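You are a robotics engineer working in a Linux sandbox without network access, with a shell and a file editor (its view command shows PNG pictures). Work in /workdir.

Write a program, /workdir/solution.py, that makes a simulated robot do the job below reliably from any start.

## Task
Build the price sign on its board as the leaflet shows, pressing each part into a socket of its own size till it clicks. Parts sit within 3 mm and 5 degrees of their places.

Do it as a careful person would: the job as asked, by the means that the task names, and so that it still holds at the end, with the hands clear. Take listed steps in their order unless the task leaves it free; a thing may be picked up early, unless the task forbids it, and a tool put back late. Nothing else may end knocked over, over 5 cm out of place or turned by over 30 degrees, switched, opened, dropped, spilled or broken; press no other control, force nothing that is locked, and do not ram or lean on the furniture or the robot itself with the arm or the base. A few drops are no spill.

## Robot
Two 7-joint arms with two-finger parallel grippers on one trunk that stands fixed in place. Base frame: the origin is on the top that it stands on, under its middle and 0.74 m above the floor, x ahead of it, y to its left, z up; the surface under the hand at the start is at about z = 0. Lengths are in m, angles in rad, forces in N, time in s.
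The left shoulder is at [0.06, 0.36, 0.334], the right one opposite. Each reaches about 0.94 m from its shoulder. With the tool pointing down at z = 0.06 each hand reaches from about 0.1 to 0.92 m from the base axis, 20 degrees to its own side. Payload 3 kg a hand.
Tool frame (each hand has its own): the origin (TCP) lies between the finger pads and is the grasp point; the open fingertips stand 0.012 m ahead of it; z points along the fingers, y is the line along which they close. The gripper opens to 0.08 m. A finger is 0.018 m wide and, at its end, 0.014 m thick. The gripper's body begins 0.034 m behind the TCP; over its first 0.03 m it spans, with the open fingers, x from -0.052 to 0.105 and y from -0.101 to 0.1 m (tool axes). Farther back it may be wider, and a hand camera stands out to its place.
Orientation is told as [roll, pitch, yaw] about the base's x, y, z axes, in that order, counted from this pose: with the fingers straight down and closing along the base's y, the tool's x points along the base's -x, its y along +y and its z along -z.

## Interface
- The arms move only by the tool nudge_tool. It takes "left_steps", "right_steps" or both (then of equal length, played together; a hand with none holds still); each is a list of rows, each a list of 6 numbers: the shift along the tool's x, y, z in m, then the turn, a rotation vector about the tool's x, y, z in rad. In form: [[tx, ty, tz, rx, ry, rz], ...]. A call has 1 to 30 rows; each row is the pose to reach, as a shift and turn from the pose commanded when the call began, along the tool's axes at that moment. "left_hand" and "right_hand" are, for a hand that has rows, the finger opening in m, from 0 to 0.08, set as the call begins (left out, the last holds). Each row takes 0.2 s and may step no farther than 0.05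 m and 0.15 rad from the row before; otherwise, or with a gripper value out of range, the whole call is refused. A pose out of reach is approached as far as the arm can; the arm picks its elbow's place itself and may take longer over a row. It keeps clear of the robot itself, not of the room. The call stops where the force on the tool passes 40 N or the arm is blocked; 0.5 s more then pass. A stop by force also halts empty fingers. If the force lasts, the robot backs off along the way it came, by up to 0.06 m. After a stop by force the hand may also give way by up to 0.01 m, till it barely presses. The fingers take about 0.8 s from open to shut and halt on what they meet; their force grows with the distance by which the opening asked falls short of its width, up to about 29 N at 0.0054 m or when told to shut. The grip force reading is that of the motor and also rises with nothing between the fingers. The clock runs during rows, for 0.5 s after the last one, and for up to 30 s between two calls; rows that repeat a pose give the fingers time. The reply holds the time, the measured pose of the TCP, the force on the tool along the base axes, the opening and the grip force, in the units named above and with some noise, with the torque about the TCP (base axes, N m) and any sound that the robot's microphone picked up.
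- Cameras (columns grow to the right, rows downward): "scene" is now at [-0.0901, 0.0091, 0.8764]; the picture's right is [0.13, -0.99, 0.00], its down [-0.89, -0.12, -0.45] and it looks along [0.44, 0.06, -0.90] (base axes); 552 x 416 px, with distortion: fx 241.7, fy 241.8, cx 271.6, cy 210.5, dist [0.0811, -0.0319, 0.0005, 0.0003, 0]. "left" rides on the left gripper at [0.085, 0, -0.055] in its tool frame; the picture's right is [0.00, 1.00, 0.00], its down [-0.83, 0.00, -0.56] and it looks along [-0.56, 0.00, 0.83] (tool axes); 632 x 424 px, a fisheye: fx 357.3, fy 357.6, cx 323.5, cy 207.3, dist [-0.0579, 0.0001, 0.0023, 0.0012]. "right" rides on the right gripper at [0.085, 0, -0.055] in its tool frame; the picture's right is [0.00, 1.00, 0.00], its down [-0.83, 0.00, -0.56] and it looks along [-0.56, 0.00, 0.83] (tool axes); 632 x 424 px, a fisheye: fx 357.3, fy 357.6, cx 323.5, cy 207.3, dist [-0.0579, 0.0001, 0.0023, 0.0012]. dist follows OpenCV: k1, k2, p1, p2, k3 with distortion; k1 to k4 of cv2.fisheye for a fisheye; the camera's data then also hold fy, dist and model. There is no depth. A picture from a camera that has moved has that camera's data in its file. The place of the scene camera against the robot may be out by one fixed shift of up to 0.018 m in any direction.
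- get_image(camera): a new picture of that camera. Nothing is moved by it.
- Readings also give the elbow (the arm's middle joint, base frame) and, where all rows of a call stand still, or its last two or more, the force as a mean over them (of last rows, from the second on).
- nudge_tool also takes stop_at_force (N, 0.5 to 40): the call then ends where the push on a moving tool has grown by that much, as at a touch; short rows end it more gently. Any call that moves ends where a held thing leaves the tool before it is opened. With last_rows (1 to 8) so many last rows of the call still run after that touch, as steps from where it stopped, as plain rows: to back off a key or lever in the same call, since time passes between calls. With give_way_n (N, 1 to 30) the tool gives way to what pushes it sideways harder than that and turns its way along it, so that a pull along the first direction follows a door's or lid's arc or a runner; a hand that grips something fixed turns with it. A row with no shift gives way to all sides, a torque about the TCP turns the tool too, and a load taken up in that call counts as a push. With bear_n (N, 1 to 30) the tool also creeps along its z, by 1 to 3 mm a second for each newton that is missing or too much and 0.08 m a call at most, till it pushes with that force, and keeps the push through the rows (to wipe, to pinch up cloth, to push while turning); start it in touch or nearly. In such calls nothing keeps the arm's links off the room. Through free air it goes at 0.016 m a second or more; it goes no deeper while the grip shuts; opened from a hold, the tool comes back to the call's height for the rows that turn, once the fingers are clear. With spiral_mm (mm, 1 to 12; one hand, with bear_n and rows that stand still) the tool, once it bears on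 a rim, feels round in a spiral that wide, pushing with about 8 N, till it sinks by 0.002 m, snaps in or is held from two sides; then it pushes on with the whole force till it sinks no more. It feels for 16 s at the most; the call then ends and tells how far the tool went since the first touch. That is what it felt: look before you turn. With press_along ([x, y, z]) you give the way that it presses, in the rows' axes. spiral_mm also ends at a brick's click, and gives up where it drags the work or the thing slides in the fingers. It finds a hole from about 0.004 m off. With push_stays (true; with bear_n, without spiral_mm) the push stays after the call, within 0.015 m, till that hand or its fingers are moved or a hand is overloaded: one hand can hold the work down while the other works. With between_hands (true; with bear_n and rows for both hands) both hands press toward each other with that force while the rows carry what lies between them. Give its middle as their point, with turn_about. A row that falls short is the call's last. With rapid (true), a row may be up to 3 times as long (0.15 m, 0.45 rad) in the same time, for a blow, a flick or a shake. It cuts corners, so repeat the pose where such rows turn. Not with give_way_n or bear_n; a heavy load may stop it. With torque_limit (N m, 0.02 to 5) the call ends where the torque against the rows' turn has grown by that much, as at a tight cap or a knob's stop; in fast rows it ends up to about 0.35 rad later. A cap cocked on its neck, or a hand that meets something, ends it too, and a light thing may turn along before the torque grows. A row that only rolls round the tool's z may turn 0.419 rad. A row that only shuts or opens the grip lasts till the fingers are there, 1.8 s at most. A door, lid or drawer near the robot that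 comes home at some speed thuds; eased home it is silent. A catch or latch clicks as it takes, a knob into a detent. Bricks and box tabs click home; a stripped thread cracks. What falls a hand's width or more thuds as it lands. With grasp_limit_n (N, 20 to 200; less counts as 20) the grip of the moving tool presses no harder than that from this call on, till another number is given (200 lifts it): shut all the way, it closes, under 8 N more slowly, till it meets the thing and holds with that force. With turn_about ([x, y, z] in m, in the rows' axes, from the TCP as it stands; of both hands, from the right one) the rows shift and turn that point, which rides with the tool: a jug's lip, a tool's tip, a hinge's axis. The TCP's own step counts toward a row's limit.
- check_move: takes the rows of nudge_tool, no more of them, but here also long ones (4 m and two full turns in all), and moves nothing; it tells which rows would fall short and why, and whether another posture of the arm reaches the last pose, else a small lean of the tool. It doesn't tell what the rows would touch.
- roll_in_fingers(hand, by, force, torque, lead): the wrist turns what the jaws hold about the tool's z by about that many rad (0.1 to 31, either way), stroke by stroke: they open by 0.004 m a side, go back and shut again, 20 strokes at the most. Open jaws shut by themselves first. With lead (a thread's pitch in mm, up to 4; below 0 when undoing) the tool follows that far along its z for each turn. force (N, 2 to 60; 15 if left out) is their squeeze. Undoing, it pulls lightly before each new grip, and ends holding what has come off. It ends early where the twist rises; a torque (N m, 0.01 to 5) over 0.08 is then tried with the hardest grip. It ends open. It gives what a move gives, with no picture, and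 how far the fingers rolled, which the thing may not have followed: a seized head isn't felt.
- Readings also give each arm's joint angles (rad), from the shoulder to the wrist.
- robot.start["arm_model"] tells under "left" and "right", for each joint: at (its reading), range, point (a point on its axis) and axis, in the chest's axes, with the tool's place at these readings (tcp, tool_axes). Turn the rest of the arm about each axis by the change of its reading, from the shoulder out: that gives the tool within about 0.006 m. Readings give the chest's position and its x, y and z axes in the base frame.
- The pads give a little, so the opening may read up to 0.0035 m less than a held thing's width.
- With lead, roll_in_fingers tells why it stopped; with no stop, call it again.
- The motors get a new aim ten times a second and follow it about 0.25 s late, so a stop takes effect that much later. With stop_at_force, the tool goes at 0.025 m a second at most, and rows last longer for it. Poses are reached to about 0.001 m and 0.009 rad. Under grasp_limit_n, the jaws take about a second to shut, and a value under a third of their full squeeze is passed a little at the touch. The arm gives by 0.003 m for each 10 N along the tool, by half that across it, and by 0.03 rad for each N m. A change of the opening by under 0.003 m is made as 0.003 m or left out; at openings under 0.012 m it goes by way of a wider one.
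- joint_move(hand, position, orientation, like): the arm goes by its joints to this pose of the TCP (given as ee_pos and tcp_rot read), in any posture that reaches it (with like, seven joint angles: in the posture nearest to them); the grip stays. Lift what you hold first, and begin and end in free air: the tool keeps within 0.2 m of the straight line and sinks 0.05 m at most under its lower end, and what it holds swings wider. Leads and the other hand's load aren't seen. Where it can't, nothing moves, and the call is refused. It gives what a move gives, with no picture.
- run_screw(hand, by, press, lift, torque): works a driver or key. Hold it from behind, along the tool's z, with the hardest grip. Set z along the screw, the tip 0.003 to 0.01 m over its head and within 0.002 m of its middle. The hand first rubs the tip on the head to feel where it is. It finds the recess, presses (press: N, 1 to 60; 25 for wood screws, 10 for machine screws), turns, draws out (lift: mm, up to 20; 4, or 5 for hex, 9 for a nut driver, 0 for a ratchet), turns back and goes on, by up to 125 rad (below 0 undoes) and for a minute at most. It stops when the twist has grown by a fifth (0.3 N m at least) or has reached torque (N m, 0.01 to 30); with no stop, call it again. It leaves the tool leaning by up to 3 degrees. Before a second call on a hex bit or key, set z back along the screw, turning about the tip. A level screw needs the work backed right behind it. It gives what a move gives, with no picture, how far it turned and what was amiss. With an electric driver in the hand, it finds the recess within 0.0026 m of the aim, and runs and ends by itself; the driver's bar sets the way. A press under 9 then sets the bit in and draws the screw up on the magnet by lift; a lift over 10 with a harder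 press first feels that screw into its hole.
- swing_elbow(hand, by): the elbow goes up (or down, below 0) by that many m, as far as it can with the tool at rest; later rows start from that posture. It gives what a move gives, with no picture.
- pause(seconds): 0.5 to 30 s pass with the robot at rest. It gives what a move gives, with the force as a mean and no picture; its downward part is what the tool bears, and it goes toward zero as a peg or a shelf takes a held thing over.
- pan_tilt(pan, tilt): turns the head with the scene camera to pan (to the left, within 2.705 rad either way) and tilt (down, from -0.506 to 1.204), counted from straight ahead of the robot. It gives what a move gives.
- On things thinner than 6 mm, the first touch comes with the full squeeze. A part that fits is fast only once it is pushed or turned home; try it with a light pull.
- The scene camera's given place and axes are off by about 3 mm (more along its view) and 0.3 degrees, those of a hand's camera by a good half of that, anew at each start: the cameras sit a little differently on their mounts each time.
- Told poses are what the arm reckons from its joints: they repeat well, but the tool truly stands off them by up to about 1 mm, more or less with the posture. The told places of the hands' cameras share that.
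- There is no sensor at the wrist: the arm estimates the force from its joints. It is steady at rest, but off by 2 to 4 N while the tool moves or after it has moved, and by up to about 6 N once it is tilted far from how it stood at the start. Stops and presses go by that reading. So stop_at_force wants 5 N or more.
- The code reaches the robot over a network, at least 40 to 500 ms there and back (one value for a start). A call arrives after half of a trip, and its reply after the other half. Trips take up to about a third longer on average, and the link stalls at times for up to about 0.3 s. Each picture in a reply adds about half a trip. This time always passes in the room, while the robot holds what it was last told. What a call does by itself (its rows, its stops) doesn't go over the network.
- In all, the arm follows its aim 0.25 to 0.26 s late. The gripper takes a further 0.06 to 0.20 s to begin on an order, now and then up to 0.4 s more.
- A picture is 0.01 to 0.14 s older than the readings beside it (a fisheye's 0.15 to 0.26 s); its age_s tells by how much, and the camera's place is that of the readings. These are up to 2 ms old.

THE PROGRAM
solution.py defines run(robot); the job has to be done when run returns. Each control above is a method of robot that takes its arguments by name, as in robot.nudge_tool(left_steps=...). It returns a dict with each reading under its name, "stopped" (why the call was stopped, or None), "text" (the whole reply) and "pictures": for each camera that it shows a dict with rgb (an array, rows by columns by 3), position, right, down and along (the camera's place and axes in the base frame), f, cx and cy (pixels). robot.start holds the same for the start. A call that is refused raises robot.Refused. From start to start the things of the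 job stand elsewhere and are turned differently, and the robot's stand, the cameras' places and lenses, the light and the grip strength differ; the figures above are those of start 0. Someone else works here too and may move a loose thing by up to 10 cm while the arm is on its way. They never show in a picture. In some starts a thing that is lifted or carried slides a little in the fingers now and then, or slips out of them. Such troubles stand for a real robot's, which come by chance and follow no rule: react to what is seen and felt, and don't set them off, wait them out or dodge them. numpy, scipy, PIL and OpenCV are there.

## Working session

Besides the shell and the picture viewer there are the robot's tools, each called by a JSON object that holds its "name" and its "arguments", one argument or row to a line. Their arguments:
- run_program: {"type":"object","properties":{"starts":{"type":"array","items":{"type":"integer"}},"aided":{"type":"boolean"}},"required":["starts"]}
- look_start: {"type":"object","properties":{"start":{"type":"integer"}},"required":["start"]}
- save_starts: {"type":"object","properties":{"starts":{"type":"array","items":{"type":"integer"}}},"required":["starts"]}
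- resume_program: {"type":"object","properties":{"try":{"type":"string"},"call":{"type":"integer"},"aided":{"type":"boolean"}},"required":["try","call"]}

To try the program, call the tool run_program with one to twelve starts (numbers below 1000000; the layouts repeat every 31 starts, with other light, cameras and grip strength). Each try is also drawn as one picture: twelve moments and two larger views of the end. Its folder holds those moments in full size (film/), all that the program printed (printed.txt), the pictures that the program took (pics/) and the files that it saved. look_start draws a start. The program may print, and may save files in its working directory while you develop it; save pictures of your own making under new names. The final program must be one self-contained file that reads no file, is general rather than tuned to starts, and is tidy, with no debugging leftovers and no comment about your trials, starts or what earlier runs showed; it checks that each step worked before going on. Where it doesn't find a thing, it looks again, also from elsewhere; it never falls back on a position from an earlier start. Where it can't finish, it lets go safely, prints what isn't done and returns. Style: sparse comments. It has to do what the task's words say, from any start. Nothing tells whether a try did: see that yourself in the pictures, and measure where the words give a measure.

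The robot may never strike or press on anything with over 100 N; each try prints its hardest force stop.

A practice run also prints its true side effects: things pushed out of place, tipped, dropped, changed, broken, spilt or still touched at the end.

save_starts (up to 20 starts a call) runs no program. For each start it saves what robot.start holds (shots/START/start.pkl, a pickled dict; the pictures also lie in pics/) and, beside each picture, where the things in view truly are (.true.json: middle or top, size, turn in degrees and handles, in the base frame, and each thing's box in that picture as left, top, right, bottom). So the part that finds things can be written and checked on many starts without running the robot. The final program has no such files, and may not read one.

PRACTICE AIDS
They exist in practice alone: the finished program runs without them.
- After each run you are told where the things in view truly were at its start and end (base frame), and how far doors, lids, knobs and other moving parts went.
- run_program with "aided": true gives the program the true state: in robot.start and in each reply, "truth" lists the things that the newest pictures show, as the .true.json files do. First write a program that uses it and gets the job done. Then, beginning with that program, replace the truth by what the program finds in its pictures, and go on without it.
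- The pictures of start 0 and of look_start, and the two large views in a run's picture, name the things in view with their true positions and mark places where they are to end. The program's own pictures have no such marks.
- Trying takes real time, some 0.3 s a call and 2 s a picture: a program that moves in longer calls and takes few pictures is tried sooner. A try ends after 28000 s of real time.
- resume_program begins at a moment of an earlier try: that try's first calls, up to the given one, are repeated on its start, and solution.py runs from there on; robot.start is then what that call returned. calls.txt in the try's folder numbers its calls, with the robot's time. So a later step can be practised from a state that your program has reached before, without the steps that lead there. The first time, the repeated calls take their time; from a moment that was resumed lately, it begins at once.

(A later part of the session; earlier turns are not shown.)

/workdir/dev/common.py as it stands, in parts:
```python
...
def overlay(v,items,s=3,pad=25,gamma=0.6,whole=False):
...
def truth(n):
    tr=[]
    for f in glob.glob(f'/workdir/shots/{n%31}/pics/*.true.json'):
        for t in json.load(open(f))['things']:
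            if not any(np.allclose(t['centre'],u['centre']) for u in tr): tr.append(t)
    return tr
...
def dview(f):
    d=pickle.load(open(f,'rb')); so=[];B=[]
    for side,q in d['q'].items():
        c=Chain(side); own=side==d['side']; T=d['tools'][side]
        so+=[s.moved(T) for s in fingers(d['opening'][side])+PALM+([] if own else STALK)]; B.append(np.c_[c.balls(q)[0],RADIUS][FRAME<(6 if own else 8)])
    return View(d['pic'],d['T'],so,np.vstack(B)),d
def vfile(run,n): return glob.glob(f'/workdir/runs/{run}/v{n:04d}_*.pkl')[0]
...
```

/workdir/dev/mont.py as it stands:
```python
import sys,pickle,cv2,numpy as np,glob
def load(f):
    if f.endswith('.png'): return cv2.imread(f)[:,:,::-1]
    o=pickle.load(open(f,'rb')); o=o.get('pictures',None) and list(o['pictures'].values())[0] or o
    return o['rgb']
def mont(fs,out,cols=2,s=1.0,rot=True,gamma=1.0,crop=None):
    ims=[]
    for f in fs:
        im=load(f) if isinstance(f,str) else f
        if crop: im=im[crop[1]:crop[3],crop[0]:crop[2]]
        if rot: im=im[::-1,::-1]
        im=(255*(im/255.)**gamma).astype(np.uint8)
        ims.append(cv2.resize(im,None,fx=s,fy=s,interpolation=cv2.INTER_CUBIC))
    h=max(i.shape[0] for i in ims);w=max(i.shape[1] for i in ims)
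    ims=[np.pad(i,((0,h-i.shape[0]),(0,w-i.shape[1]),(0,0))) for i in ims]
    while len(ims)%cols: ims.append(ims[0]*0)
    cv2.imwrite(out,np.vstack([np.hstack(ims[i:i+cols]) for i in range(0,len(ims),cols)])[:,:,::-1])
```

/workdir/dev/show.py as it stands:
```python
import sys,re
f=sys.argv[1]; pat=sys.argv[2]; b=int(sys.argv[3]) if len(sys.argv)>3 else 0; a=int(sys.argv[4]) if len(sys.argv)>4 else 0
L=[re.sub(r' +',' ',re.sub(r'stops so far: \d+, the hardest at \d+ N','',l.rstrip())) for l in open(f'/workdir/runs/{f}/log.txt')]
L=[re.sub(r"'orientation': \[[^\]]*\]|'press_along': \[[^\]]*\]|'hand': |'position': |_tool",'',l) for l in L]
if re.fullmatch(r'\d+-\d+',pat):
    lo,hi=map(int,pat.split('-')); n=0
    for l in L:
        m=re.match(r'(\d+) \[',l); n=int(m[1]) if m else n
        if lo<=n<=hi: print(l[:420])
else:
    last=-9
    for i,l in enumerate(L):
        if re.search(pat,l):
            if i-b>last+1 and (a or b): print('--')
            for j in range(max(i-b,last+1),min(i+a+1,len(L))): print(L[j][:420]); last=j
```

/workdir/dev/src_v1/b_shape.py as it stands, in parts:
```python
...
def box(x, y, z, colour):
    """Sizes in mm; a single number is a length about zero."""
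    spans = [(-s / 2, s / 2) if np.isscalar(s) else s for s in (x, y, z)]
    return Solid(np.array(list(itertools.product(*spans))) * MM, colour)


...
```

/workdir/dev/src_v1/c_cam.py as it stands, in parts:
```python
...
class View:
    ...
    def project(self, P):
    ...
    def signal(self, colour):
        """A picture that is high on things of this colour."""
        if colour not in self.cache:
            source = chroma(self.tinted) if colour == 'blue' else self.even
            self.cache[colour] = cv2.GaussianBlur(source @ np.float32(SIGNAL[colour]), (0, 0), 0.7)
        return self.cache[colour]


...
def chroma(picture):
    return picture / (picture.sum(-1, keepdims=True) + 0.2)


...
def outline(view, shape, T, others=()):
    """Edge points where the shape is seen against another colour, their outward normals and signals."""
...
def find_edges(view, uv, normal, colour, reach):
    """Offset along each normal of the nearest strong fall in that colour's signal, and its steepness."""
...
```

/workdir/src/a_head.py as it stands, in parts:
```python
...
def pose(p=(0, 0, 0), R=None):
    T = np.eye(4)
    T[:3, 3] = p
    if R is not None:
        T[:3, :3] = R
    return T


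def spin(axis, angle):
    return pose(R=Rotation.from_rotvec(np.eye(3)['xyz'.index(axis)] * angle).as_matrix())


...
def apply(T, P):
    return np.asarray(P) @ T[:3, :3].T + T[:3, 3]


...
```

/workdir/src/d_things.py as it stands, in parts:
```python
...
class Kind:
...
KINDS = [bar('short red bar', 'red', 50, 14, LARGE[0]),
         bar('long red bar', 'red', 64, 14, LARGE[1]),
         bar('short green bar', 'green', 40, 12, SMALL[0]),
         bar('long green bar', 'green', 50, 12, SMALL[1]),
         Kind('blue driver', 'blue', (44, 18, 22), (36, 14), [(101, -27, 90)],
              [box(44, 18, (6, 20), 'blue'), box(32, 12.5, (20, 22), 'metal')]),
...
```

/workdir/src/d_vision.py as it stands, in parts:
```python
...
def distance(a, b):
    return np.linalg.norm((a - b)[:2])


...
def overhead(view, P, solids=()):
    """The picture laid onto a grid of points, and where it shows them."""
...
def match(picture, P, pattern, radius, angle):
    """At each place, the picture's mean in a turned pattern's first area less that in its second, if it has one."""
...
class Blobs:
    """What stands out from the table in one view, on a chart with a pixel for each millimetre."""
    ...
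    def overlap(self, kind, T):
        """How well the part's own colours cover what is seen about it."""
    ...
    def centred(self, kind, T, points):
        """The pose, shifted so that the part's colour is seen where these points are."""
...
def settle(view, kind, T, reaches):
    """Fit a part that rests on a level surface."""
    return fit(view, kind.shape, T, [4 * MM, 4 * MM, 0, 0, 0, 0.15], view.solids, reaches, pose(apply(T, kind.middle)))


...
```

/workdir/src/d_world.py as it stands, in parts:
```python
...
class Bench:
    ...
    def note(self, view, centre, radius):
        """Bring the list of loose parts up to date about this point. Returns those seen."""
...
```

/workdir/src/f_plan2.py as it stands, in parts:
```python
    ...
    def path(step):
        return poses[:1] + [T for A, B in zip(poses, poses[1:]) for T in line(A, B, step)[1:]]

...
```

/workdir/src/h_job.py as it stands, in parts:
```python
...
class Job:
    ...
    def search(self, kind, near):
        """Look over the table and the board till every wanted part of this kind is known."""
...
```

View /workdir/dev/m0.png

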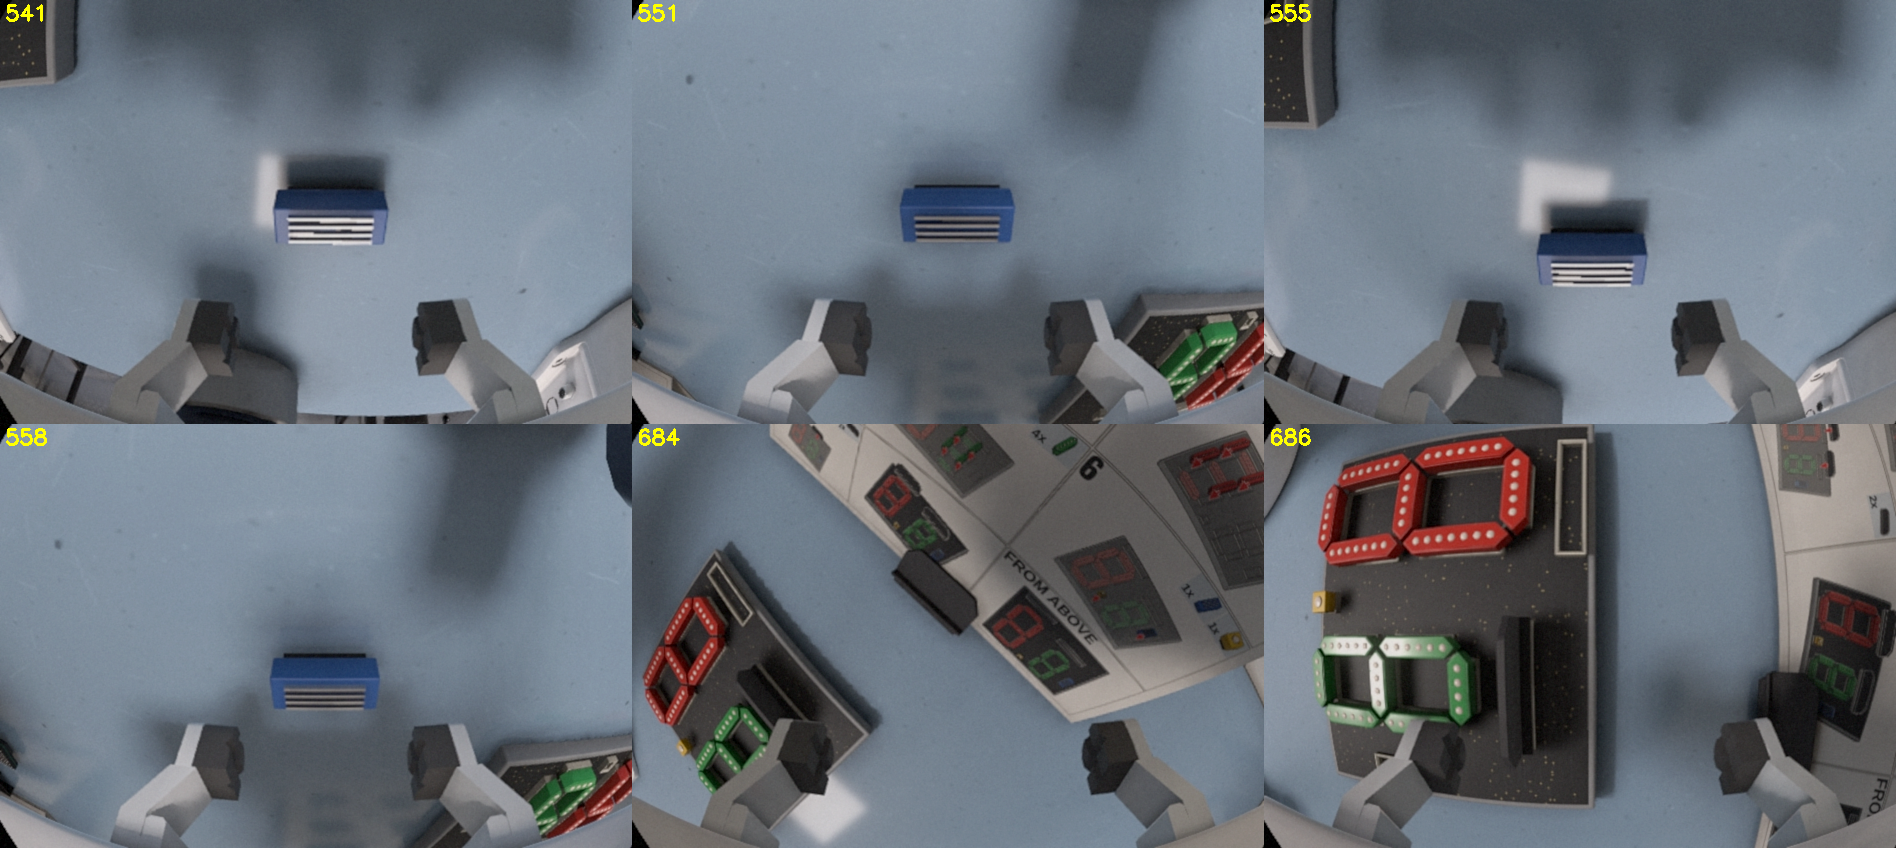

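```bash
cd /workdir/dev; export OMP_NUM_THREADS=1; cat > t1.py <<'E'
from common import *
for run,n in (('024_start28',551),('024_start30',156),('024_start28',684)):
    v,d=dview(vfile(run,n))
    print(run,n,type(d['truth']))
    tr=d['truth']
    for t in (tr if isinstance(tr,list) else tr['things']): print('  ',t)
E
python3 t1.py | cut -c1-260; ls ../runs/0*/v*.pkl | wc -l; du -sh ../runs
```

```text
024_start28 551 <class 'list'>
   {'name': 'sign board', 'centre': [0.324, 0.198, 0.012], 'size': [0.24, 0.195, 0.024], 'yaw': -90.0, 'tilt': 0, 'foot_top_z': [0.0, 0.024]}
   {'name': 'short red bar', 'centre': [0.377, 0.264, 0.027], 'size': [0.05, 0.014, 0.018], 'yaw': 90.0, 'tilt': 0, 'foot_top_z': [0.018, 0.036]}
   {'name': 'short red bar', 'centre': [0.241, 0.264, 0.027], 'size': [0.05, 0.014, 0.018], 'yaw': -90.0, 'tilt': 0, 'foot_top_z': [0.018, 0.036]}
   {'name': 'short red bar', 'centre': [0.309, 0.264, 0.027], 'size': [0.05, 0.014, 0.018], 'yaw': -90.0, 'tilt': 0, 'foot_top_z': [0.018, 0.036]}
   {'name': 'long red bar', 'centre': [0.344, 0.237, 0.027], 'size': [0.014, 0.064, 0.018], 'yaw': 90.0, 'tilt': 0, 'foot_top_z': [0.018, 0.036]}
   {'name': 'long red bar', 'centre': [0.275, 0.291, 0.027], 'size': [0.014, 0.064, 0.018], 'yaw': 90.0, 'tilt': 0, 'foot_top_z': [0.018, 0.036]}
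   {'name': 'long red bar', 'centre': [0.343, 0.291, 0.027], 'size': [0.014, 0.064, 0.018], 'yaw': 90.0, 'tilt': 0, 'foot_top_z': [0.018, 0.036]}
   {'name': 'long red bar', 'centre': [0.276, 0.237, 0.027], 'size': [0.014, 0.064, 0.018], 'yaw': 90.0, 'tilt': 0, 'foot_top_z': [0.018, 0.036]}
   {'name': 'short green bar', 'centre': [0.295, 0.156, 0.027], 'size': [0.04, 0.012, 0.018], 'yaw': 90.0, 'tilt': 0, 'foot_top_z': [0.018, 0.036]}
   {'name': 'short green bar', 'centre': [0.241, 0.156, 0.027], 'size': [0.04, 0.012, 0.018], 'yaw': 90.0, 'tilt': 0, 'foot_top_z': [0.018, 0.036]}
   {'name': 'short green bar', 'centre': [0.349, 0.156, 0.027], 'size': [0.04, 0.012, 0.018], 'yaw': 90.0, 'tilt': 0, 'foot_top_z': [0.018, 0.036]}
   {'name': 'long green bar', 'centre': [0.322, 0.134, 0.027], 'size': [0.012, 0.05, 0.018], 'yaw': 91.0, 'tilt': 0, 'foot_top_z': [0.018, 0.036]}
   {'name': 'long green bar', 'centre': [0.322, 0.178, 0.027], 'size': [0.012, 0.05, 0.018], 'yaw': -90.0, 'tilt': 0, 'foot_top_z': [0.018, 0.036]}
   {'name': 'long green bar', 'centre': [0.268, 0.134, 0.027], 'size': [0.012, 0.05, 0.018], 'yaw': 91.0, 'tilt': 0, 'foot_top_z': [0.018, 0.036]}
   {'name': 'long green bar', 'centre': [0.268, 0.178, 0.027], 'size': [0.012, 0.05, 0.018], 'yaw': 91.0, 'tilt': 0, 'foot_top_z': [0.018, 0.036]}
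   {'name': 'yellow dot', 'centre': [0.457, 0.465, 0.007], 'size': [0.014, 0.014, 0.018], 'yaw': -131.0, 'tilt': 90, 'foot_top_z': [0.0, 0.014]}
024_start30 156 <class 'list'>
   {'name': 'sign board', 'centre': [0.325, 0.1, 0.012], 'size': [0.24, 0.195, 0.024], 'yaw': -90.0, 'tilt': 0, 'foot_top_z': [0.0, 0.024]}
   {'name': 'short red bar', 'centre': [0.378, 0.166, 0.027], 'size': [0.05, 0.014, 0.018], 'yaw': 90.0, 'tilt': 0, 'foot_top_z': [0.018, 0.036]}
   {'name': 'short red bar', 'centre': [0.242, 0.165, 0.027], 'size': [0.05, 0.014, 0.018], 'yaw': 90.0, 'tilt': 0, 'foot_top_z': [0.018, 0.036]}
   {'name': 'short red bar', 'centre': [0.31, 0.166, 0.027], 'size': [0.05, 0.014, 0.018], 'yaw': 90.0, 'tilt': 0, 'foot_top_z': [0.018, 0.036]}
   {'name': 'long red bar', 'centre': [0.155, 0.172, 0.007], 'size': [0.014, 0.064, 0.018], 'yaw': 59.0, 'tilt': 90, 'foot_top_z': [0.0, 0.014]}
   {'name': 'long red bar', 'centre': [0.322, 0.284, 0.007], 'size': [0.014, 0.064, 0.018], 'yaw': -113.0, 'tilt': 90, 'foot_top_z': [0.0, 0.014]}
   {'name': 'long red bar', 'centre': [0.273, 0.499, 0.007], 'size': [0.014, 0.064, 0.018], 'yaw': -119.0, 'tilt': 90, 'foot_top_z': [0.0, 0.014]}
   {'name': 'long red bar', 'centre': [0.471, 0.393, 0.009], 'size': [0.014, 0.064, 0.018], 'yaw': 127.0, 'tilt': 180, 'foot_top_z': [0.0, 0.018]}
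   {'name': 'short green bar', 'centre': [0.174, 0.104, 0.006], 'size': [0.04, 0.012, 0.018], 'yaw': -103.0, 'tilt': 90, 'foot_top_z': [0.0, 0.012]}
   {'name': 'short green bar', 'centre': [0.296, -0.235, 0.006], 'size': [0.04, 0.012, 0.018], 'yaw': 91.0, 'tilt': 90, 'foot_top_z': [0.0, 0.012]}
   {'name': 'short green bar', 'centre': [0.202, -0.258, 0.006], 'size': [0.04, 0.012, 0.018], 'yaw': -81.0, 'tilt': 90, 'foot_top_z': [0.0, 0.012]}
   {'name': 'long green bar', 'centre': [0.409, -0.119, 0.006], 'size': [0.012, 0.05, 0.018], 'yaw': -25.0, 'tilt': 90, 'foot_top_z': [0.0, 0.012]}
   {'name': 'long green bar', 'centre': [0.266, -0.141, 0.006], 'size': [0.012, 0.05, 0.018], 'yaw': 65.0, 'tilt': 90, 'foot_top_z': [0.0, 0.012]}
   {'name': 'long green bar', 'centre': [0.396, -0.264, 0.006], 'size': [0.012, 0.05, 0.018], 'yaw': 164.0, 'tilt': 90, 'foot_top_z': [0.0, 0.012]}
   {'name': 'long green bar', 'centre': [0.462, -0.237, 0.006], 'size': [0.012, 0.05, 0.018], 'yaw': -30.0, 'tilt': 90, 'foot_top_z': [0.0, 0.012]}
   {'name': 'yellow dot', 'centre': [0.398, 0.258, 0.007], 'size': [0.014, 0.014, 0.018], 'yaw': -82.0, 'tilt': 90, 'foot_top_z': [0.0, 0.014]}
024_start28 684 <class 'list'>
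   {'name': 'sign board', 'centre': [0.324, 0.198, 0.012], 'size': [0.24, 0.195, 0.024], 'yaw': -90.0, 'tilt': 0, 'foot_top_z': [0.0, 0.024]}
   {'name': 'short red bar', 'centre': [0.378, 0.264, 0.027], 'size': [0.05, 0.014, 0.018], 'yaw': 90.0, 'tilt': 0, 'foot_top_z': [0.018, 0.036]}
   {'name': 'short red bar', 'centre': [0.242, 0.264, 0.027], 'size': [0.05, 0.014, 0.018], 'yaw': -90.0, 'tilt': 0, 'foot_top_z': [0.018, 0.036]}
   {'name': 'short red bar', 'centre': [0.31, 0.264, 0.027], 'size': [0.05, 0.014, 0.018], 'yaw': -90.0, 'tilt': 0, 'foot_top_z': [0.018, 0.036]}
   {'name': 'long red bar', 'centre': [0.344, 0.237, 0.027], 'size': [0.014, 0.064, 0.018], 'yaw': 90.0, 'tilt': 0, 'foot_top_z': [0.018, 0.036]}
   {'name': 'long red bar', 'centre': [0.276, 0.291, 0.027], 'size': [0.014, 0.064, 0.018], 'yaw': 90.0, 'tilt': 0, 'foot_top_z': [0.018, 0.036]}
   {'name': 'long red bar', 'centre': [0.344, 0.291, 0.027], 'size': [0.014, 0.064, 0.018], 'yaw': 90.0, 'tilt': 0, 'foot_top_z': [0.018, 0.036]}
   {'name': 'long red bar', 'centre': [0.276, 0.237, 0.027], 'size': [0.014, 0.064, 0.018], 'yaw': 90.0, 'tilt': 0, 'foot_top_z': [0.018, 0.036]}
   {'name': 'short green bar', 'centre': [0.295, 0.156, 0.027], 'size': [0.04, 0.012, 0.018], 'yaw': 90.0, 'tilt': 0, 'foot_top_z': [0.018, 0.036]}
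   {'name': 'short green bar', 'centre': [0.241, 0.156, 0.027], 'size': [0.04, 0.012, 0.018], 'yaw': 90.0, 'tilt': 0, 'foot_top_z': [0.018, 0.036]}
   {'name': 'short green bar', 'centre': [0.349, 0.156, 0.027], 'size': [0.04, 0.012, 0.018], 'yaw': 90.0, 'tilt': 0, 'foot_top_z': [0.018, 0.036]}
   {'name': 'long green bar', 'centre': [0.322, 0.134, 0.027], 'size': [0.012, 0.05, 0.018], 'yaw': 90.0, 'tilt': 0, 'foot_top_z': [0.018, 0.036]}
   {'name': 'long green bar', 'centre': [0.322, 0.178, 0.027], 'size': [0.012, 0.05, 0.018], 'yaw': -90.0, 'tilt': 0, 'foot_top_z': [0.018, 0.036]}
   {'name': 'long green bar', 'centre': [0.268, 0.134, 0.027], 'size': [0.012, 0.05, 0.018], 'yaw': 90.0, 'tilt': 0, 'foot_top_z': [0.018, 0.036]}
   {'name': 'long green bar', 'centre': [0.268, 0.178, 0.027], 'size': [0.012, 0.05, 0.018], 'yaw': 91.0, 'tilt': 0, 'foot_top_z': [0.018, 0.036]}
   {'name': 'yellow dot', 'centre': [0.242, 0.206, 0.027], 'size': [0.014, 0.014, 0.018], 'yaw': -180.0, 'tilt': 0, 'foot_top_z': [0.018, 0.036]}
1656
2.2G	../runs
```

```bash
cd /workdir/dev; export OMP_NUM_THREADS=1; cat > t1.py <<'E'
from common import *
ims=[]
for run,n,c in [('024_start30',n,(0.471,0.393)) for n in (156,158,162,224,226,228)]+[('024_start28',n,(0.178,-0.043)) for n in (541,551,558)]:
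    v,d=dview(vfile(run,n)); c=np.r_[c,0]
    B=Blobs(v,c,0.0,[])
    pic,_=overhead(v,B.P)
    m=np.zeros(pic.shape); m[B.masks['red']]=(255,0,0); m[B.masks['blue']]=(0,0,255); m[B.masks['black']]=(120,120,120)
    ch=chroma(cv2.GaussianBlur(pic,(0,0),0.8))
    ims.append(cv2.resize(np.vstack([np.clip(pic*150,0,255),m,np.repeat(np.clip((ch[...,0]-ch[...,1])*1000,0,255)[...,None],3,2)]).astype(np.uint8),None,fx=1.7,fy=1.7,interpolation=0))
h=min(i.shape[0] for i in ims)
cv2.imwrite('m0.png',np.hstack([i[:h] for i in ims])[...,::-1])
kind=KINDS[4]
for n in (541,551,555,558):
    v,d=dview(vfile('024_start28',n)); B=Blobs(v,np.array([0.178,-0.043,0]),0.05,[])
    for col,pts,whole in B:
        print(n,col,len(pts))
        if col!='blue': continue
        spread, axes = np.linalg.eigh(np.cov(pts[:, :2].T))
        start = pose([*pts.mean(0)[:2], 0]) @ spin('z', np.arctan2(axes[1, 1], axes[0, 1]))
        print('  len',np.sqrt(12*spread)*1e3)
        for i,rest in enumerate(kind.rests):
            for turn in (0,np.pi):
                T=B.centred(kind,start@spin('z',turn)@rest,pts); f=settle(v,kind,T,(12,7,4)); f=settle(v,kind,f.T,(3,2))
                print('   ',i,round(f.score,2),f.count,round(B.overlap(kind,f.T),2),apply(f.T,kind.middle)*1e3)
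E
python3 t1.py
```

```text
541 blue 972
  len [22.07 45.02]
    0 0.36 133 0.65 [179.97 -41.46   9.  ]
    0 0.35 216 0.61 [182.58 -43.92   9.  ]
    1 0.28 191 0.72 [184.05 -43.36  11.  ]
    1 0.28 191 0.72 [184.05 -43.36  11.  ]
    2 0.21 225 0.29 [179.84 -43.09  11.  ]
    2 0.21 225 0.29 [179.84 -43.09  11.  ]
551 blue 1418
  len [29.22 47.69]
    0 0.46 224 0.49 [180.24 -42.18   9.  ]
    0 0.53 164 0.68 [176.05 -42.74   9.  ]
    1 0.43 194 0.91 [177.41 -42.99  11.  ]
    1 0.43 194 0.91 [177.41 -42.98  11.  ]
    2 0.6 226 0.4 [178.88 -42.34  11.  ]
    2 0.6 226 0.4 [178.88 -42.34  11.  ]
555 blue 1498
  len [31.45 46.84]
    0 0.61 196 0.85 [174.77 -43.32   9.  ]
    0 0.36 225 0.51 [176.07 -43.05   9.  ]
    1 0.49 195 0.91 [178.85 -42.88  11.  ]
    1 0.49 195 0.91 [178.85 -42.88  11.  ]
    2 0.41 225 0.41 [174.46 -43.64  11.  ]
    2 0.41 225 0.41 [174.46 -43.64  11.  ]
558 blue 1590
  len [32.58 47.99]
    0 0.59 224 0.57 [175.76 -42.84   9.  ]
    0 0.63 196 0.84 [181.   -42.01   9.  ]
    1 0.47 196 0.92 [177.49 -43.09  11.  ]
    1 0.47 196 0.92 [177.49 -43.09  11.  ]
    2 0.58 225 0.42 [179.48 -42.24  11.  ]
    2 0.58 225 0.42 [179.48 -42.24  11.  ]
```

View /workdir/dev/m0.png

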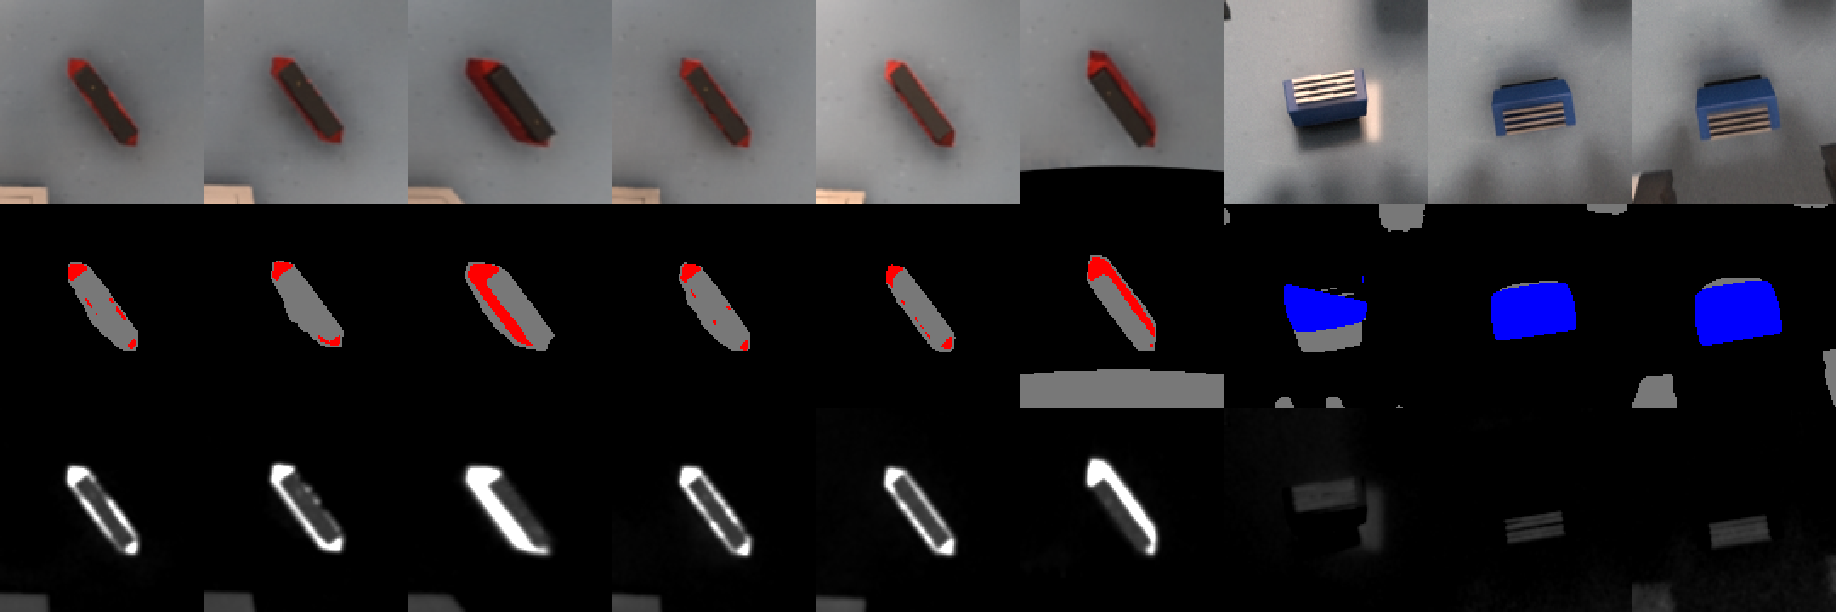

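```bash
cd /workdir/dev; export OMP_NUM_THREADS=1; cat > t1.py <<'E'
from common import *
ims=[]
kind=KINDS[4]
for run,n in [('024_start28',n) for n in (541,551,558)]:
    v,d=dview(vfile(run,n))
    T=pose([0.1776,-0.043,0])@spin('z',np.radians(99))
    f=settle(v,kind,T,(8,5,3,2)); print(f.score,apply(f.T,kind.middle)*1e3)
    P,nr,c=outline(v,kind.shape,f.T,v.solids); uv=v.project(apply(f.T,P)); off,st=find_edges(v,uv,nr,c,3)
    for cc in set(c):
        for z in np.unique(P[c==cc][:,2].round(4)):
            m=(c==cc)&(abs(P[:,2]-z)<1e-4)
            if m.sum()>3: print('  ',cc,z,m.sum(),off[m].mean().round(2),off[m].std().round(2),st[m].mean().round(3))
    im=overlay(v,[(kind.shape,f.T,v.solids)],s=4)
    lo=np.maximum(uv.min(0)-25,0).astype(int); hi=np.minimum(uv.max(0)+25,v.size).astype(int)
    sg=cv2.resize(np.clip(v.signal('blue')[lo[1]:hi[1],lo[0]:hi[0]]*300+60,0,255).astype(np.uint8),None,fx=4,fy=4)
    ims.append(np.vstack([im,np.repeat(sg[...,None],3,2)]))
h=max(i.shape[0] for i in ims)
cv2.imwrite('m0.png',np.hstack([np.pad(i,((0,h-len(i)),(0,0),(0,0))) for i in ims])[...,::-1])
E
python3 t1.py
```

```text
0.48940148776355835 [178.59 -42.85  11.  ]
   blue 0.006 44 -0.29 0.87 0.144
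   blue 0.02 80 -0.69 1.83 0.052
   black 0.0 36 0.34 1.25 0.069
0.4384854339210412 [177.46 -43.2   11.  ]
   blue 0.006 44 1.14 1.1 0.154
   blue 0.02 80 -0.74 2.03 0.084
   black 0.0 36 -0.03 0.03 0.352
0.4693540350686563 [177.49 -43.08  11.  ]
   blue 0.006 44 1.28 0.77 0.161
   blue 0.02 80 -1.87 1.84 0.087
   black 0.0 36 -0.01 0.03 0.365
```

View /workdir/dev/m0.png

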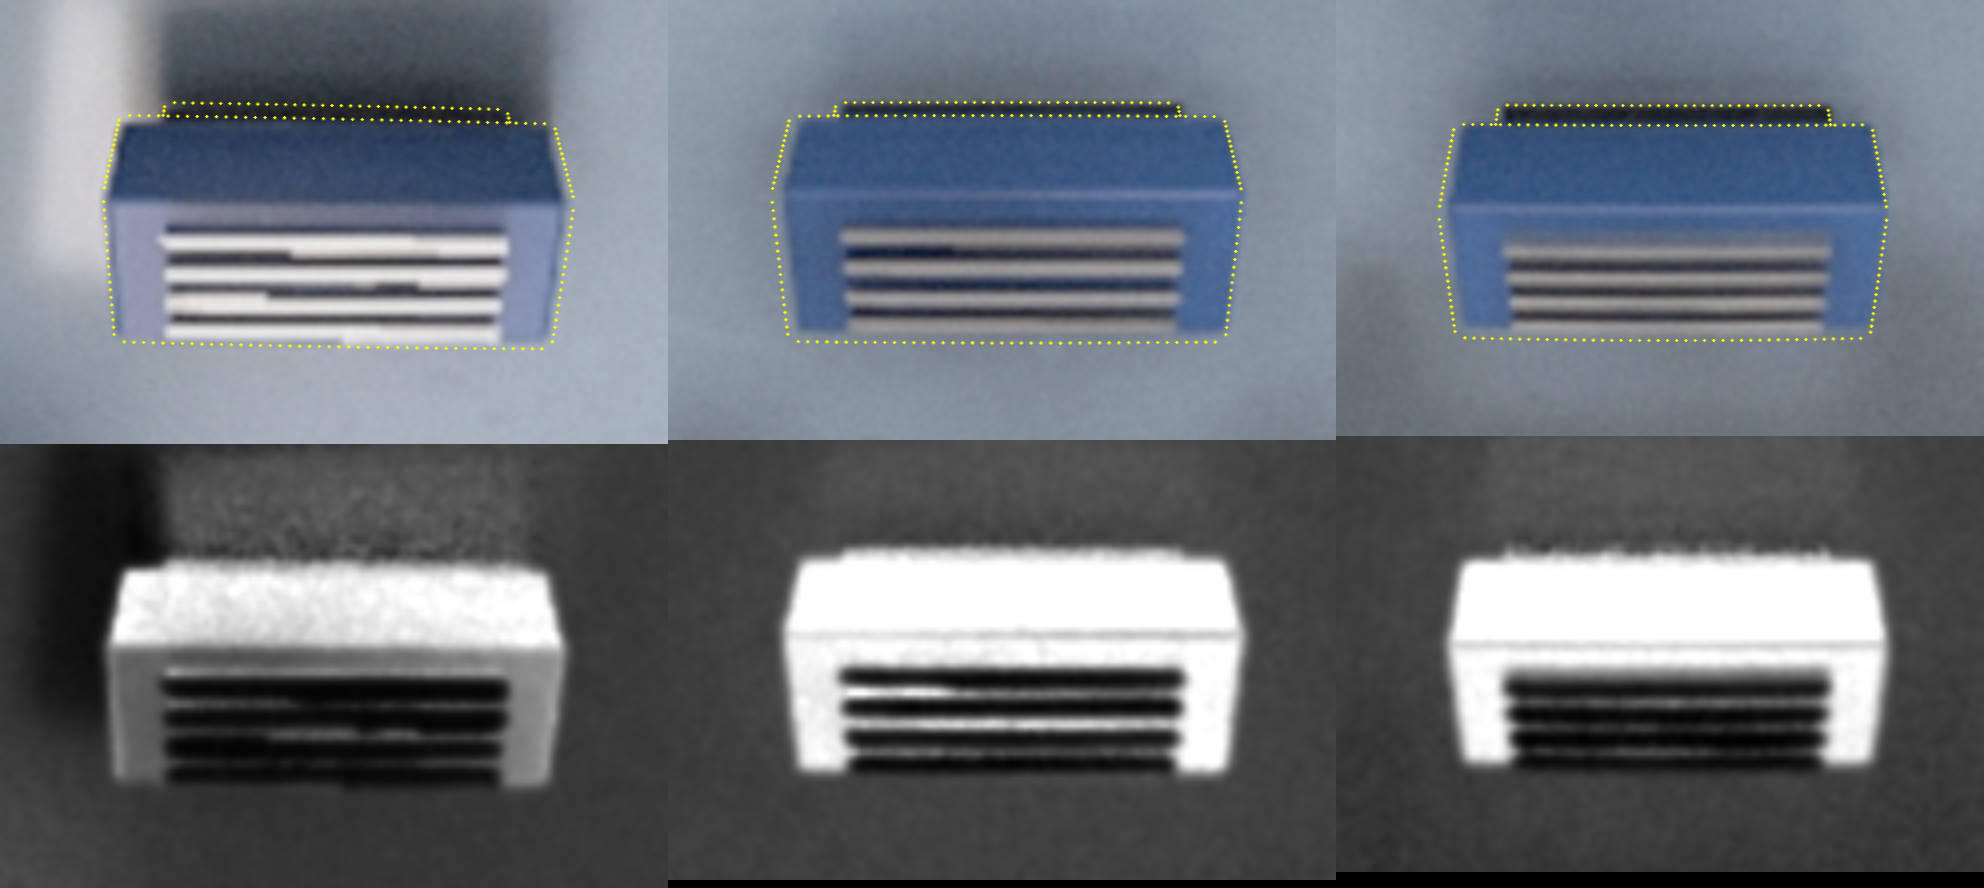

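```bash
cd /workdir/dev; export OMP_NUM_THREADS=1; cat > t1.py <<'E'
from common import *
import re
print({(t['name'],tuple(t['size'])) for n in range(31) for t in truth(n)})
cases=[]
for run in sorted(glob.glob('/workdir/runs/02[0-4]*')):
    if not os.path.exists(run+'/log.txt'): continue
    n=0
    for l in open(run+'/log.txt'):
        m=re.match(r'(\d+) \[',l); n=int(m[1]) if m else n
        m=re.search(r'# note.*blue driver/(\d) \[([^\]]*)\] (-?\d+)',l)
        if m and (glob.glob(f'{run}/v{n:04d}_come_over.pkl') or glob.glob(f'{run}/v{n:04d}_set_down.pkl')):
            c=np.array(m[2].split(),float)/1e3
            v,d=dview(vfile(os.path.basename(run),n))
            if distance(c,d['tool'][:3,3])<0.06: cases.append((os.path.basename(run),n,c,float(m[3])))
print(len(cases),[c[:2] for c in cases]); pickle.dump(cases,open('driver_cases.pkl','wb'))
V=[(dview(vfile(r,n))[0],pose([*c[:2],0])@spin('z',np.radians(a))) for r,n,c,a in cases]
for L,W,H,F in [(44,18,20,22),(44,18,19,21),(44,18,18,20),(44,18,18,21),(44,18,17,20),(44,18,18,19.5),(43.5,17.5,18,20),(44,17,18,20),(43,18,18,20),(44,18,16,19)]:
    k=Kind('d','blue',(L,W,F),(36,14),[],[box(L,W,(6,H),'blue'),box(32,12.5,(H,F),'metal')])
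    s=[settle(v,k,T,(10,6,4,3,2)).score for v,T in V]; print(L,W,H,F,np.mean(s).round(3),np.array(s))
E
python3 t1.py
```

```text
{('short red bar', (0.05, 0.014, 0.018)), ('short green bar', (0.04, 0.012, 0.018)), ('yellow dot', (0.014, 0.014, 0.018)), ('sign board', (0.24, 0.195, 0.024)), ('long green bar', (0.012, 0.05, 0.018)), ('long red bar', (0.014, 0.064, 0.018)), ('blue driver', (0.018, 0.044, 0.02))}
16 [('024_start12', 661), ('024_start17', 505), ('024_start26', 636), ('024_start28', 551), ('024_start28', 555), ('024_start28', 558), ('024_start28', 561), ('024_start28', 564), ('024_start28', 569), ('024_start28', 574), ('024_start28', 578), ('024_start28', 581), ('024_start28', 584), ('024_start28', 588), ('024_start30', 865), ('024_start5', 540)]
44 18 20 22 0.528 [0.55 0.67 0.61 0.44 0.48 0.47 0.46 0.45 0.54 0.45 0.49 0.5  0.52 0.48 0.68 0.64]
44 18 19 21 0.611 [0.69 0.78 0.7  0.47 0.58 0.53 0.55 0.55 0.58 0.5  0.57 0.58 0.59 0.52 0.81 0.77]
44 18 18 20 0.699 [0.77 0.9  0.84 0.54 0.64 0.72 0.65 0.69 0.56 0.57 0.63 0.74 0.57 0.57 0.91 0.87]
44 18 18 21 0.718 [0.77 0.9  0.84 0.54 0.64 0.74 0.65 0.72 0.66 0.57 0.69 0.75 0.67 0.57 0.91 0.87]
44 18 17 20 0.687 [0.72 0.85 0.82 0.63 0.58 0.7  0.57 0.68 0.6  0.63 0.62 0.72 0.6  0.64 0.83 0.8 ]
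44 18 18 19.5 0.699 [0.77 0.9  0.84 0.54 0.64 0.72 0.65 0.69 0.56 0.57 0.63 0.74 0.57 0.57 0.91 0.87]
43.5 17.5 18 20 0.716 [0.85 0.92 0.91 0.58 0.61 0.76 0.64 0.71 0.53 0.59 0.65 0.78 0.55 0.59 0.89 0.89]
44 17 18 20 0.672 [0.81 0.77 0.79 0.54 0.61 0.77 0.77 0.68 0.52 0.55 0.64 0.73 0.53 0.55 0.74 0.76]
43 18 18 20 0.68 [0.66 0.82 0.78 0.6  0.63 0.74 0.64 0.72 0.54 0.59 0.61 0.76 0.56 0.64 0.81 0.77]
44 18 16 19 0.679 [0.75 0.82 0.78 0.69 0.56 0.66 0.54 0.63 0.55 0.71 0.59 0.68 0.56 0.73 0.81 0.79]
```

```bash
cd /workdir && python3 dev/show.py 024_start28 684-716 | grep -v joint_move | cut -c1-270; python3 dev/show.py 024_start30 'find_askew.*(red|visor)' 0 0 | cut -c1-200
```

```text
684 [1769] get_image {'camera': 'left'} ->
 # fit_board (0.4s) 0.81 n=748 [ 0.59 -1.1 -1.08 4.38 2.14 -2.85]
 # note (0.2s) | loose 1 strays 6
 # find_askew (0.2s) visor/0 [416.7 187.76 23.67] 92 s=0.00
686 [1776] get_image {'camera': 'left'} ->
 # find_askew (0.5s) visor/0 [403.66 157.04 23.67] 92 s=0.00
689 [1784] nudge {'left_steps': '3 rows to [-0.09 -0.17 55.4 0.01 2. 5.8 ]', 'stop_at_force': 8} -> t=1365.1 p=[403.7 156.5 31.8] q=[-0.88 0.34 0.24 -2.66 -0.48 2.97 -0.2 ] F=[-0.1, 1.1, 1.0] w=0.08 g=0.1
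690 [1786] nudge {'left_steps': '5 rows to [0. 0. 0. 0. 0. 0.]', 'left_hand': 0.0} -> t=1367.6 p=[403.6 156.4 31.9] q=[-0.88 0.34 0.24 -2.67 -0.48 2.97 -0.2 ] F=[-0.1, 1.1, 0.9] w=0.0 g=30.1
691 [1787] nudge {'left_steps': '3 rows to [0. 0. 0. 0. 0. 0.]', 'left_hand': 0.08} -> t=1369.7 p=[403.6 156.4 31.8] q=[-0.88 0.34 0.24 -2.67 -0.48 2.97 -0.2 ] F=[-0.1, 1.0, 0.9] w=0.08 g=0.1
692 [1788] nudge {'left_steps': '3 rows to [ 0.48 0.92 -56.1 1.99 -1.99 -13. ]'} -> t=1371.2 p=[402.8 157.8 87.9] q=[-1.06 0.14 0.48 -2.72 -0.2 2.84 -0.42] F=[-0.3, 0.1, -1.3] w=0.08 g=0.1
 # rescue TROUBLE ('the fingers missed the fallen visor', array([0.4 , 0.16, 0.02]))
 # mount TROUBLE ('the fingers missed the fallen visor', array([0.4 , 0.16, 0.02]))
694 [1793] get_image {'camera': 'left'} ->
 # fit_board (0.6s) 0.71 n=991 [ 0.47 -1.97 0.06 -5.36 -0.93 -0.6 ]
 # note (0.2s) | loose 1 strays 7
 # find_askew (0.5s) visor/0 [406.63 138.02 23.67] 92 s=0.00
696 [1800] get_image {'camera': 'left'} ->
 # find_askew (0.3s) visor/0 [400.52 153.1 23.67] 92 s=0.00
699 [1807] nudge {'left_steps': '3 rows to [-0.73 -0.11 54.6 -2. -0. -1.61]', 'stop_at_force': 8} -> t=1388.8 p=[400.1 153. 32.3] q=[ 0.53 0.55 -0.85 -2.58 1.19 2.7 1.72] F=[-0.3, 0.0, 0.0] w=0.08 g=0.1
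700 [1808] nudge {'left_steps': '5 rows to [0. 0. 0. 0. 0. 0.]', 'left_hand': 0.0} -> t=1391.3 p=[399.6 153. 32.4] q=[ 0.53 0.55 -0.84 -2.58 1.19 2.71 1.72] F=[-0.3, 0.0, -0.1] w=0.0 g=32.2
701 [1810] nudge {'left_steps': '3 rows to [0. 0. 0. 0. 0. 0.]', 'left_hand': 0.08} -> t=1393.5 p=[399.6 153. 32.4] q=[ 0.53 0.55 -0.84 -2.58 1.19 2.71 1.72] F=[-0.3, 0.0, -0.2] w=0.08 g=0.1
702 [1811] nudge {'left_steps': '3 rows to [ 1.41 0.41 -54.7 7. -2. 2. ]'} -> t=1395.0 p=[401.1 153.2 88. ] q=[ 0.78 0.4 -1.16 -2.66 0.89 2.66 1.94] F=[0.2, 0.2, -0.8] w=0.08 g=0.1
 # rescue TROUBLE ('the fingers missed the fallen visor', array([0.4 , 0.15, 0.02]))
 # mount TROUBLE ('the fingers missed the fallen visor', array([0.4 , 0.15, 0.02]))
704 [1816] get_image {'camera': 'left'} ->
 # fit_board (0.6s) 0.72 n=1092 [-1.47 2. -0.54 4.25 -0.24 2.59]
 # note (0.2s) | loose 1 strays 7
 # find_askew (0.6s) visor/0 [531.71 133.15 5.67] 92 s=0.00
706 [1822] get_image {'camera': 'left'} ->
 # find_askew (0.2s) None
708 [1829] nudge {'left_steps': '3 rows to [-0.3 0.13 59.78 0.98 -3.99 -4.8 ]', 'stop_at_force': 8} -> t=1410.9 p=[527.4 132.7 26.9] q=[-0.9 0.6 0.29 -2.44 -0.45 3.35 -0.26] F=[-0.1, 0.4, 1.6] w=0.08 g=0.1 stopped in row 3 (left hand): the force on the tool changed by a
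709 [1831] nudge {'left_steps': '5 rows to [0. 0. 0. 0. 0. 0.]', 'left_hand': 0.0} -> t=1413.5 p=[527.6 133.1 27.1] q=[-0.92 0.6 0.3 -2.44 -0.46 3.35 -0.26] F=[0.3, 0.4, -0.1] w=0.0 g=31.9
710 [1832] nudge {'left_steps': '3 rows to [0. 0. 0. 0. 0. 0.]', 'left_hand': 0.08} -> t=1415.6 p=[527.6 133.1 27. ] q=[-0.92 0.6 0.3 -2.44 -0.46 3.35 -0.26] F=[0.3, 0.5, -0.1] w=0.0792 g=0.1
711 [1833] nudge {'left_steps': '3 rows to [ -0.1 -0.3 -55.6 -1.7 11. 10.13]'} -> t=1417.1 p=[505. 132. 78.3] q=[-1.17 0.45 0.52 -2.55 -0.5 3.25 -0.24] F=[0.3, 0.0, 0.7] w=0.0792 g=0.1
 # rescue TROUBLE ('the fingers missed the fallen visor', array([0.53, 0.13, 0.01]))
 # mount TROUBLE ('the fingers missed the fallen visor', array([0.53, 0.13, 0.01]))
714 [1839] get_image {'camera': 'left'} ->
 # fit_board (0.6s) 0.78 n=888 [-0.95 -0.22 -0.29 1.42 1.92 -2.53]
 # note (0.3s) | loose 1 strays 7
 # find_askew (0.3s) visor/0 [415.49 153.98 23.67] 92 s=0.00
716 [1846] get_image {'camera': 'left'} ->
 # find_askew (0.4s) visor/0 [402.42 150.67 23.67] 92 s=0.00
 # find_askew (0.4s) long red bar/0 [298.04 162.95 43. ] 46 s=0.00
 # find_askew (0.2s) visor/0 [713.43 388.28 5.67] 0 s=0.00
 # find_askew (0.2s) visor/0 [-107.5 579.34 5.67] 6 s=0.00
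 # find_askew (0.6s) visor/0 [-131.22 707.93 5.67] 0 s=0.00
 # find_askew (0.3s) visor/0 [290.69 94.38 23.67] 172 s=0.00
 # find_askew (0.5s) visor/0 [375.83 69.81 29.65] 86 s=0.00
 # find_askew (0.3s) visor/0 [417.36 195.13 23.67] 92 s=0.00
 # find_askew (0.4s) visor/0 [404.71 164.5 56.6 ] 74 s=0.00
 # find_askew (0.5s) visor/0 [414.42 168.51 30.19] 74 s=0.00
 # find_askew (0.3s) visor/0 [414.38 172.21 25.37] 74 s=0.00
 # find_askew (0.4s) visor/0 [318.36 56. 41.66] 92 s=0.00
 # find_askew (0.5s) visor/0 [378.89 61.05 29.67] 92 s=0.00
 # find_askew (0.3s) visor/0 [422.01 176.9 20.64] 69 s=0.00
 # find_askew (0.4s) visor/0 [416.49 169.77 31.8 ] 74 s=0.00
 # find_askew (0.4s) visor/0 [295.65 25.88 44.41] 92 s=0.00
 # find_askew (0.3s) visor/0 [369.34 57.56 29.67] 97 s=0.00
 # find_askew (0.4s) visor/0 [408.82 210.26 23.67] 132 s=0.00
 # find_askew (0.4s) visor/0 [398.13 203.79 52.14] 115 s=0.00
```

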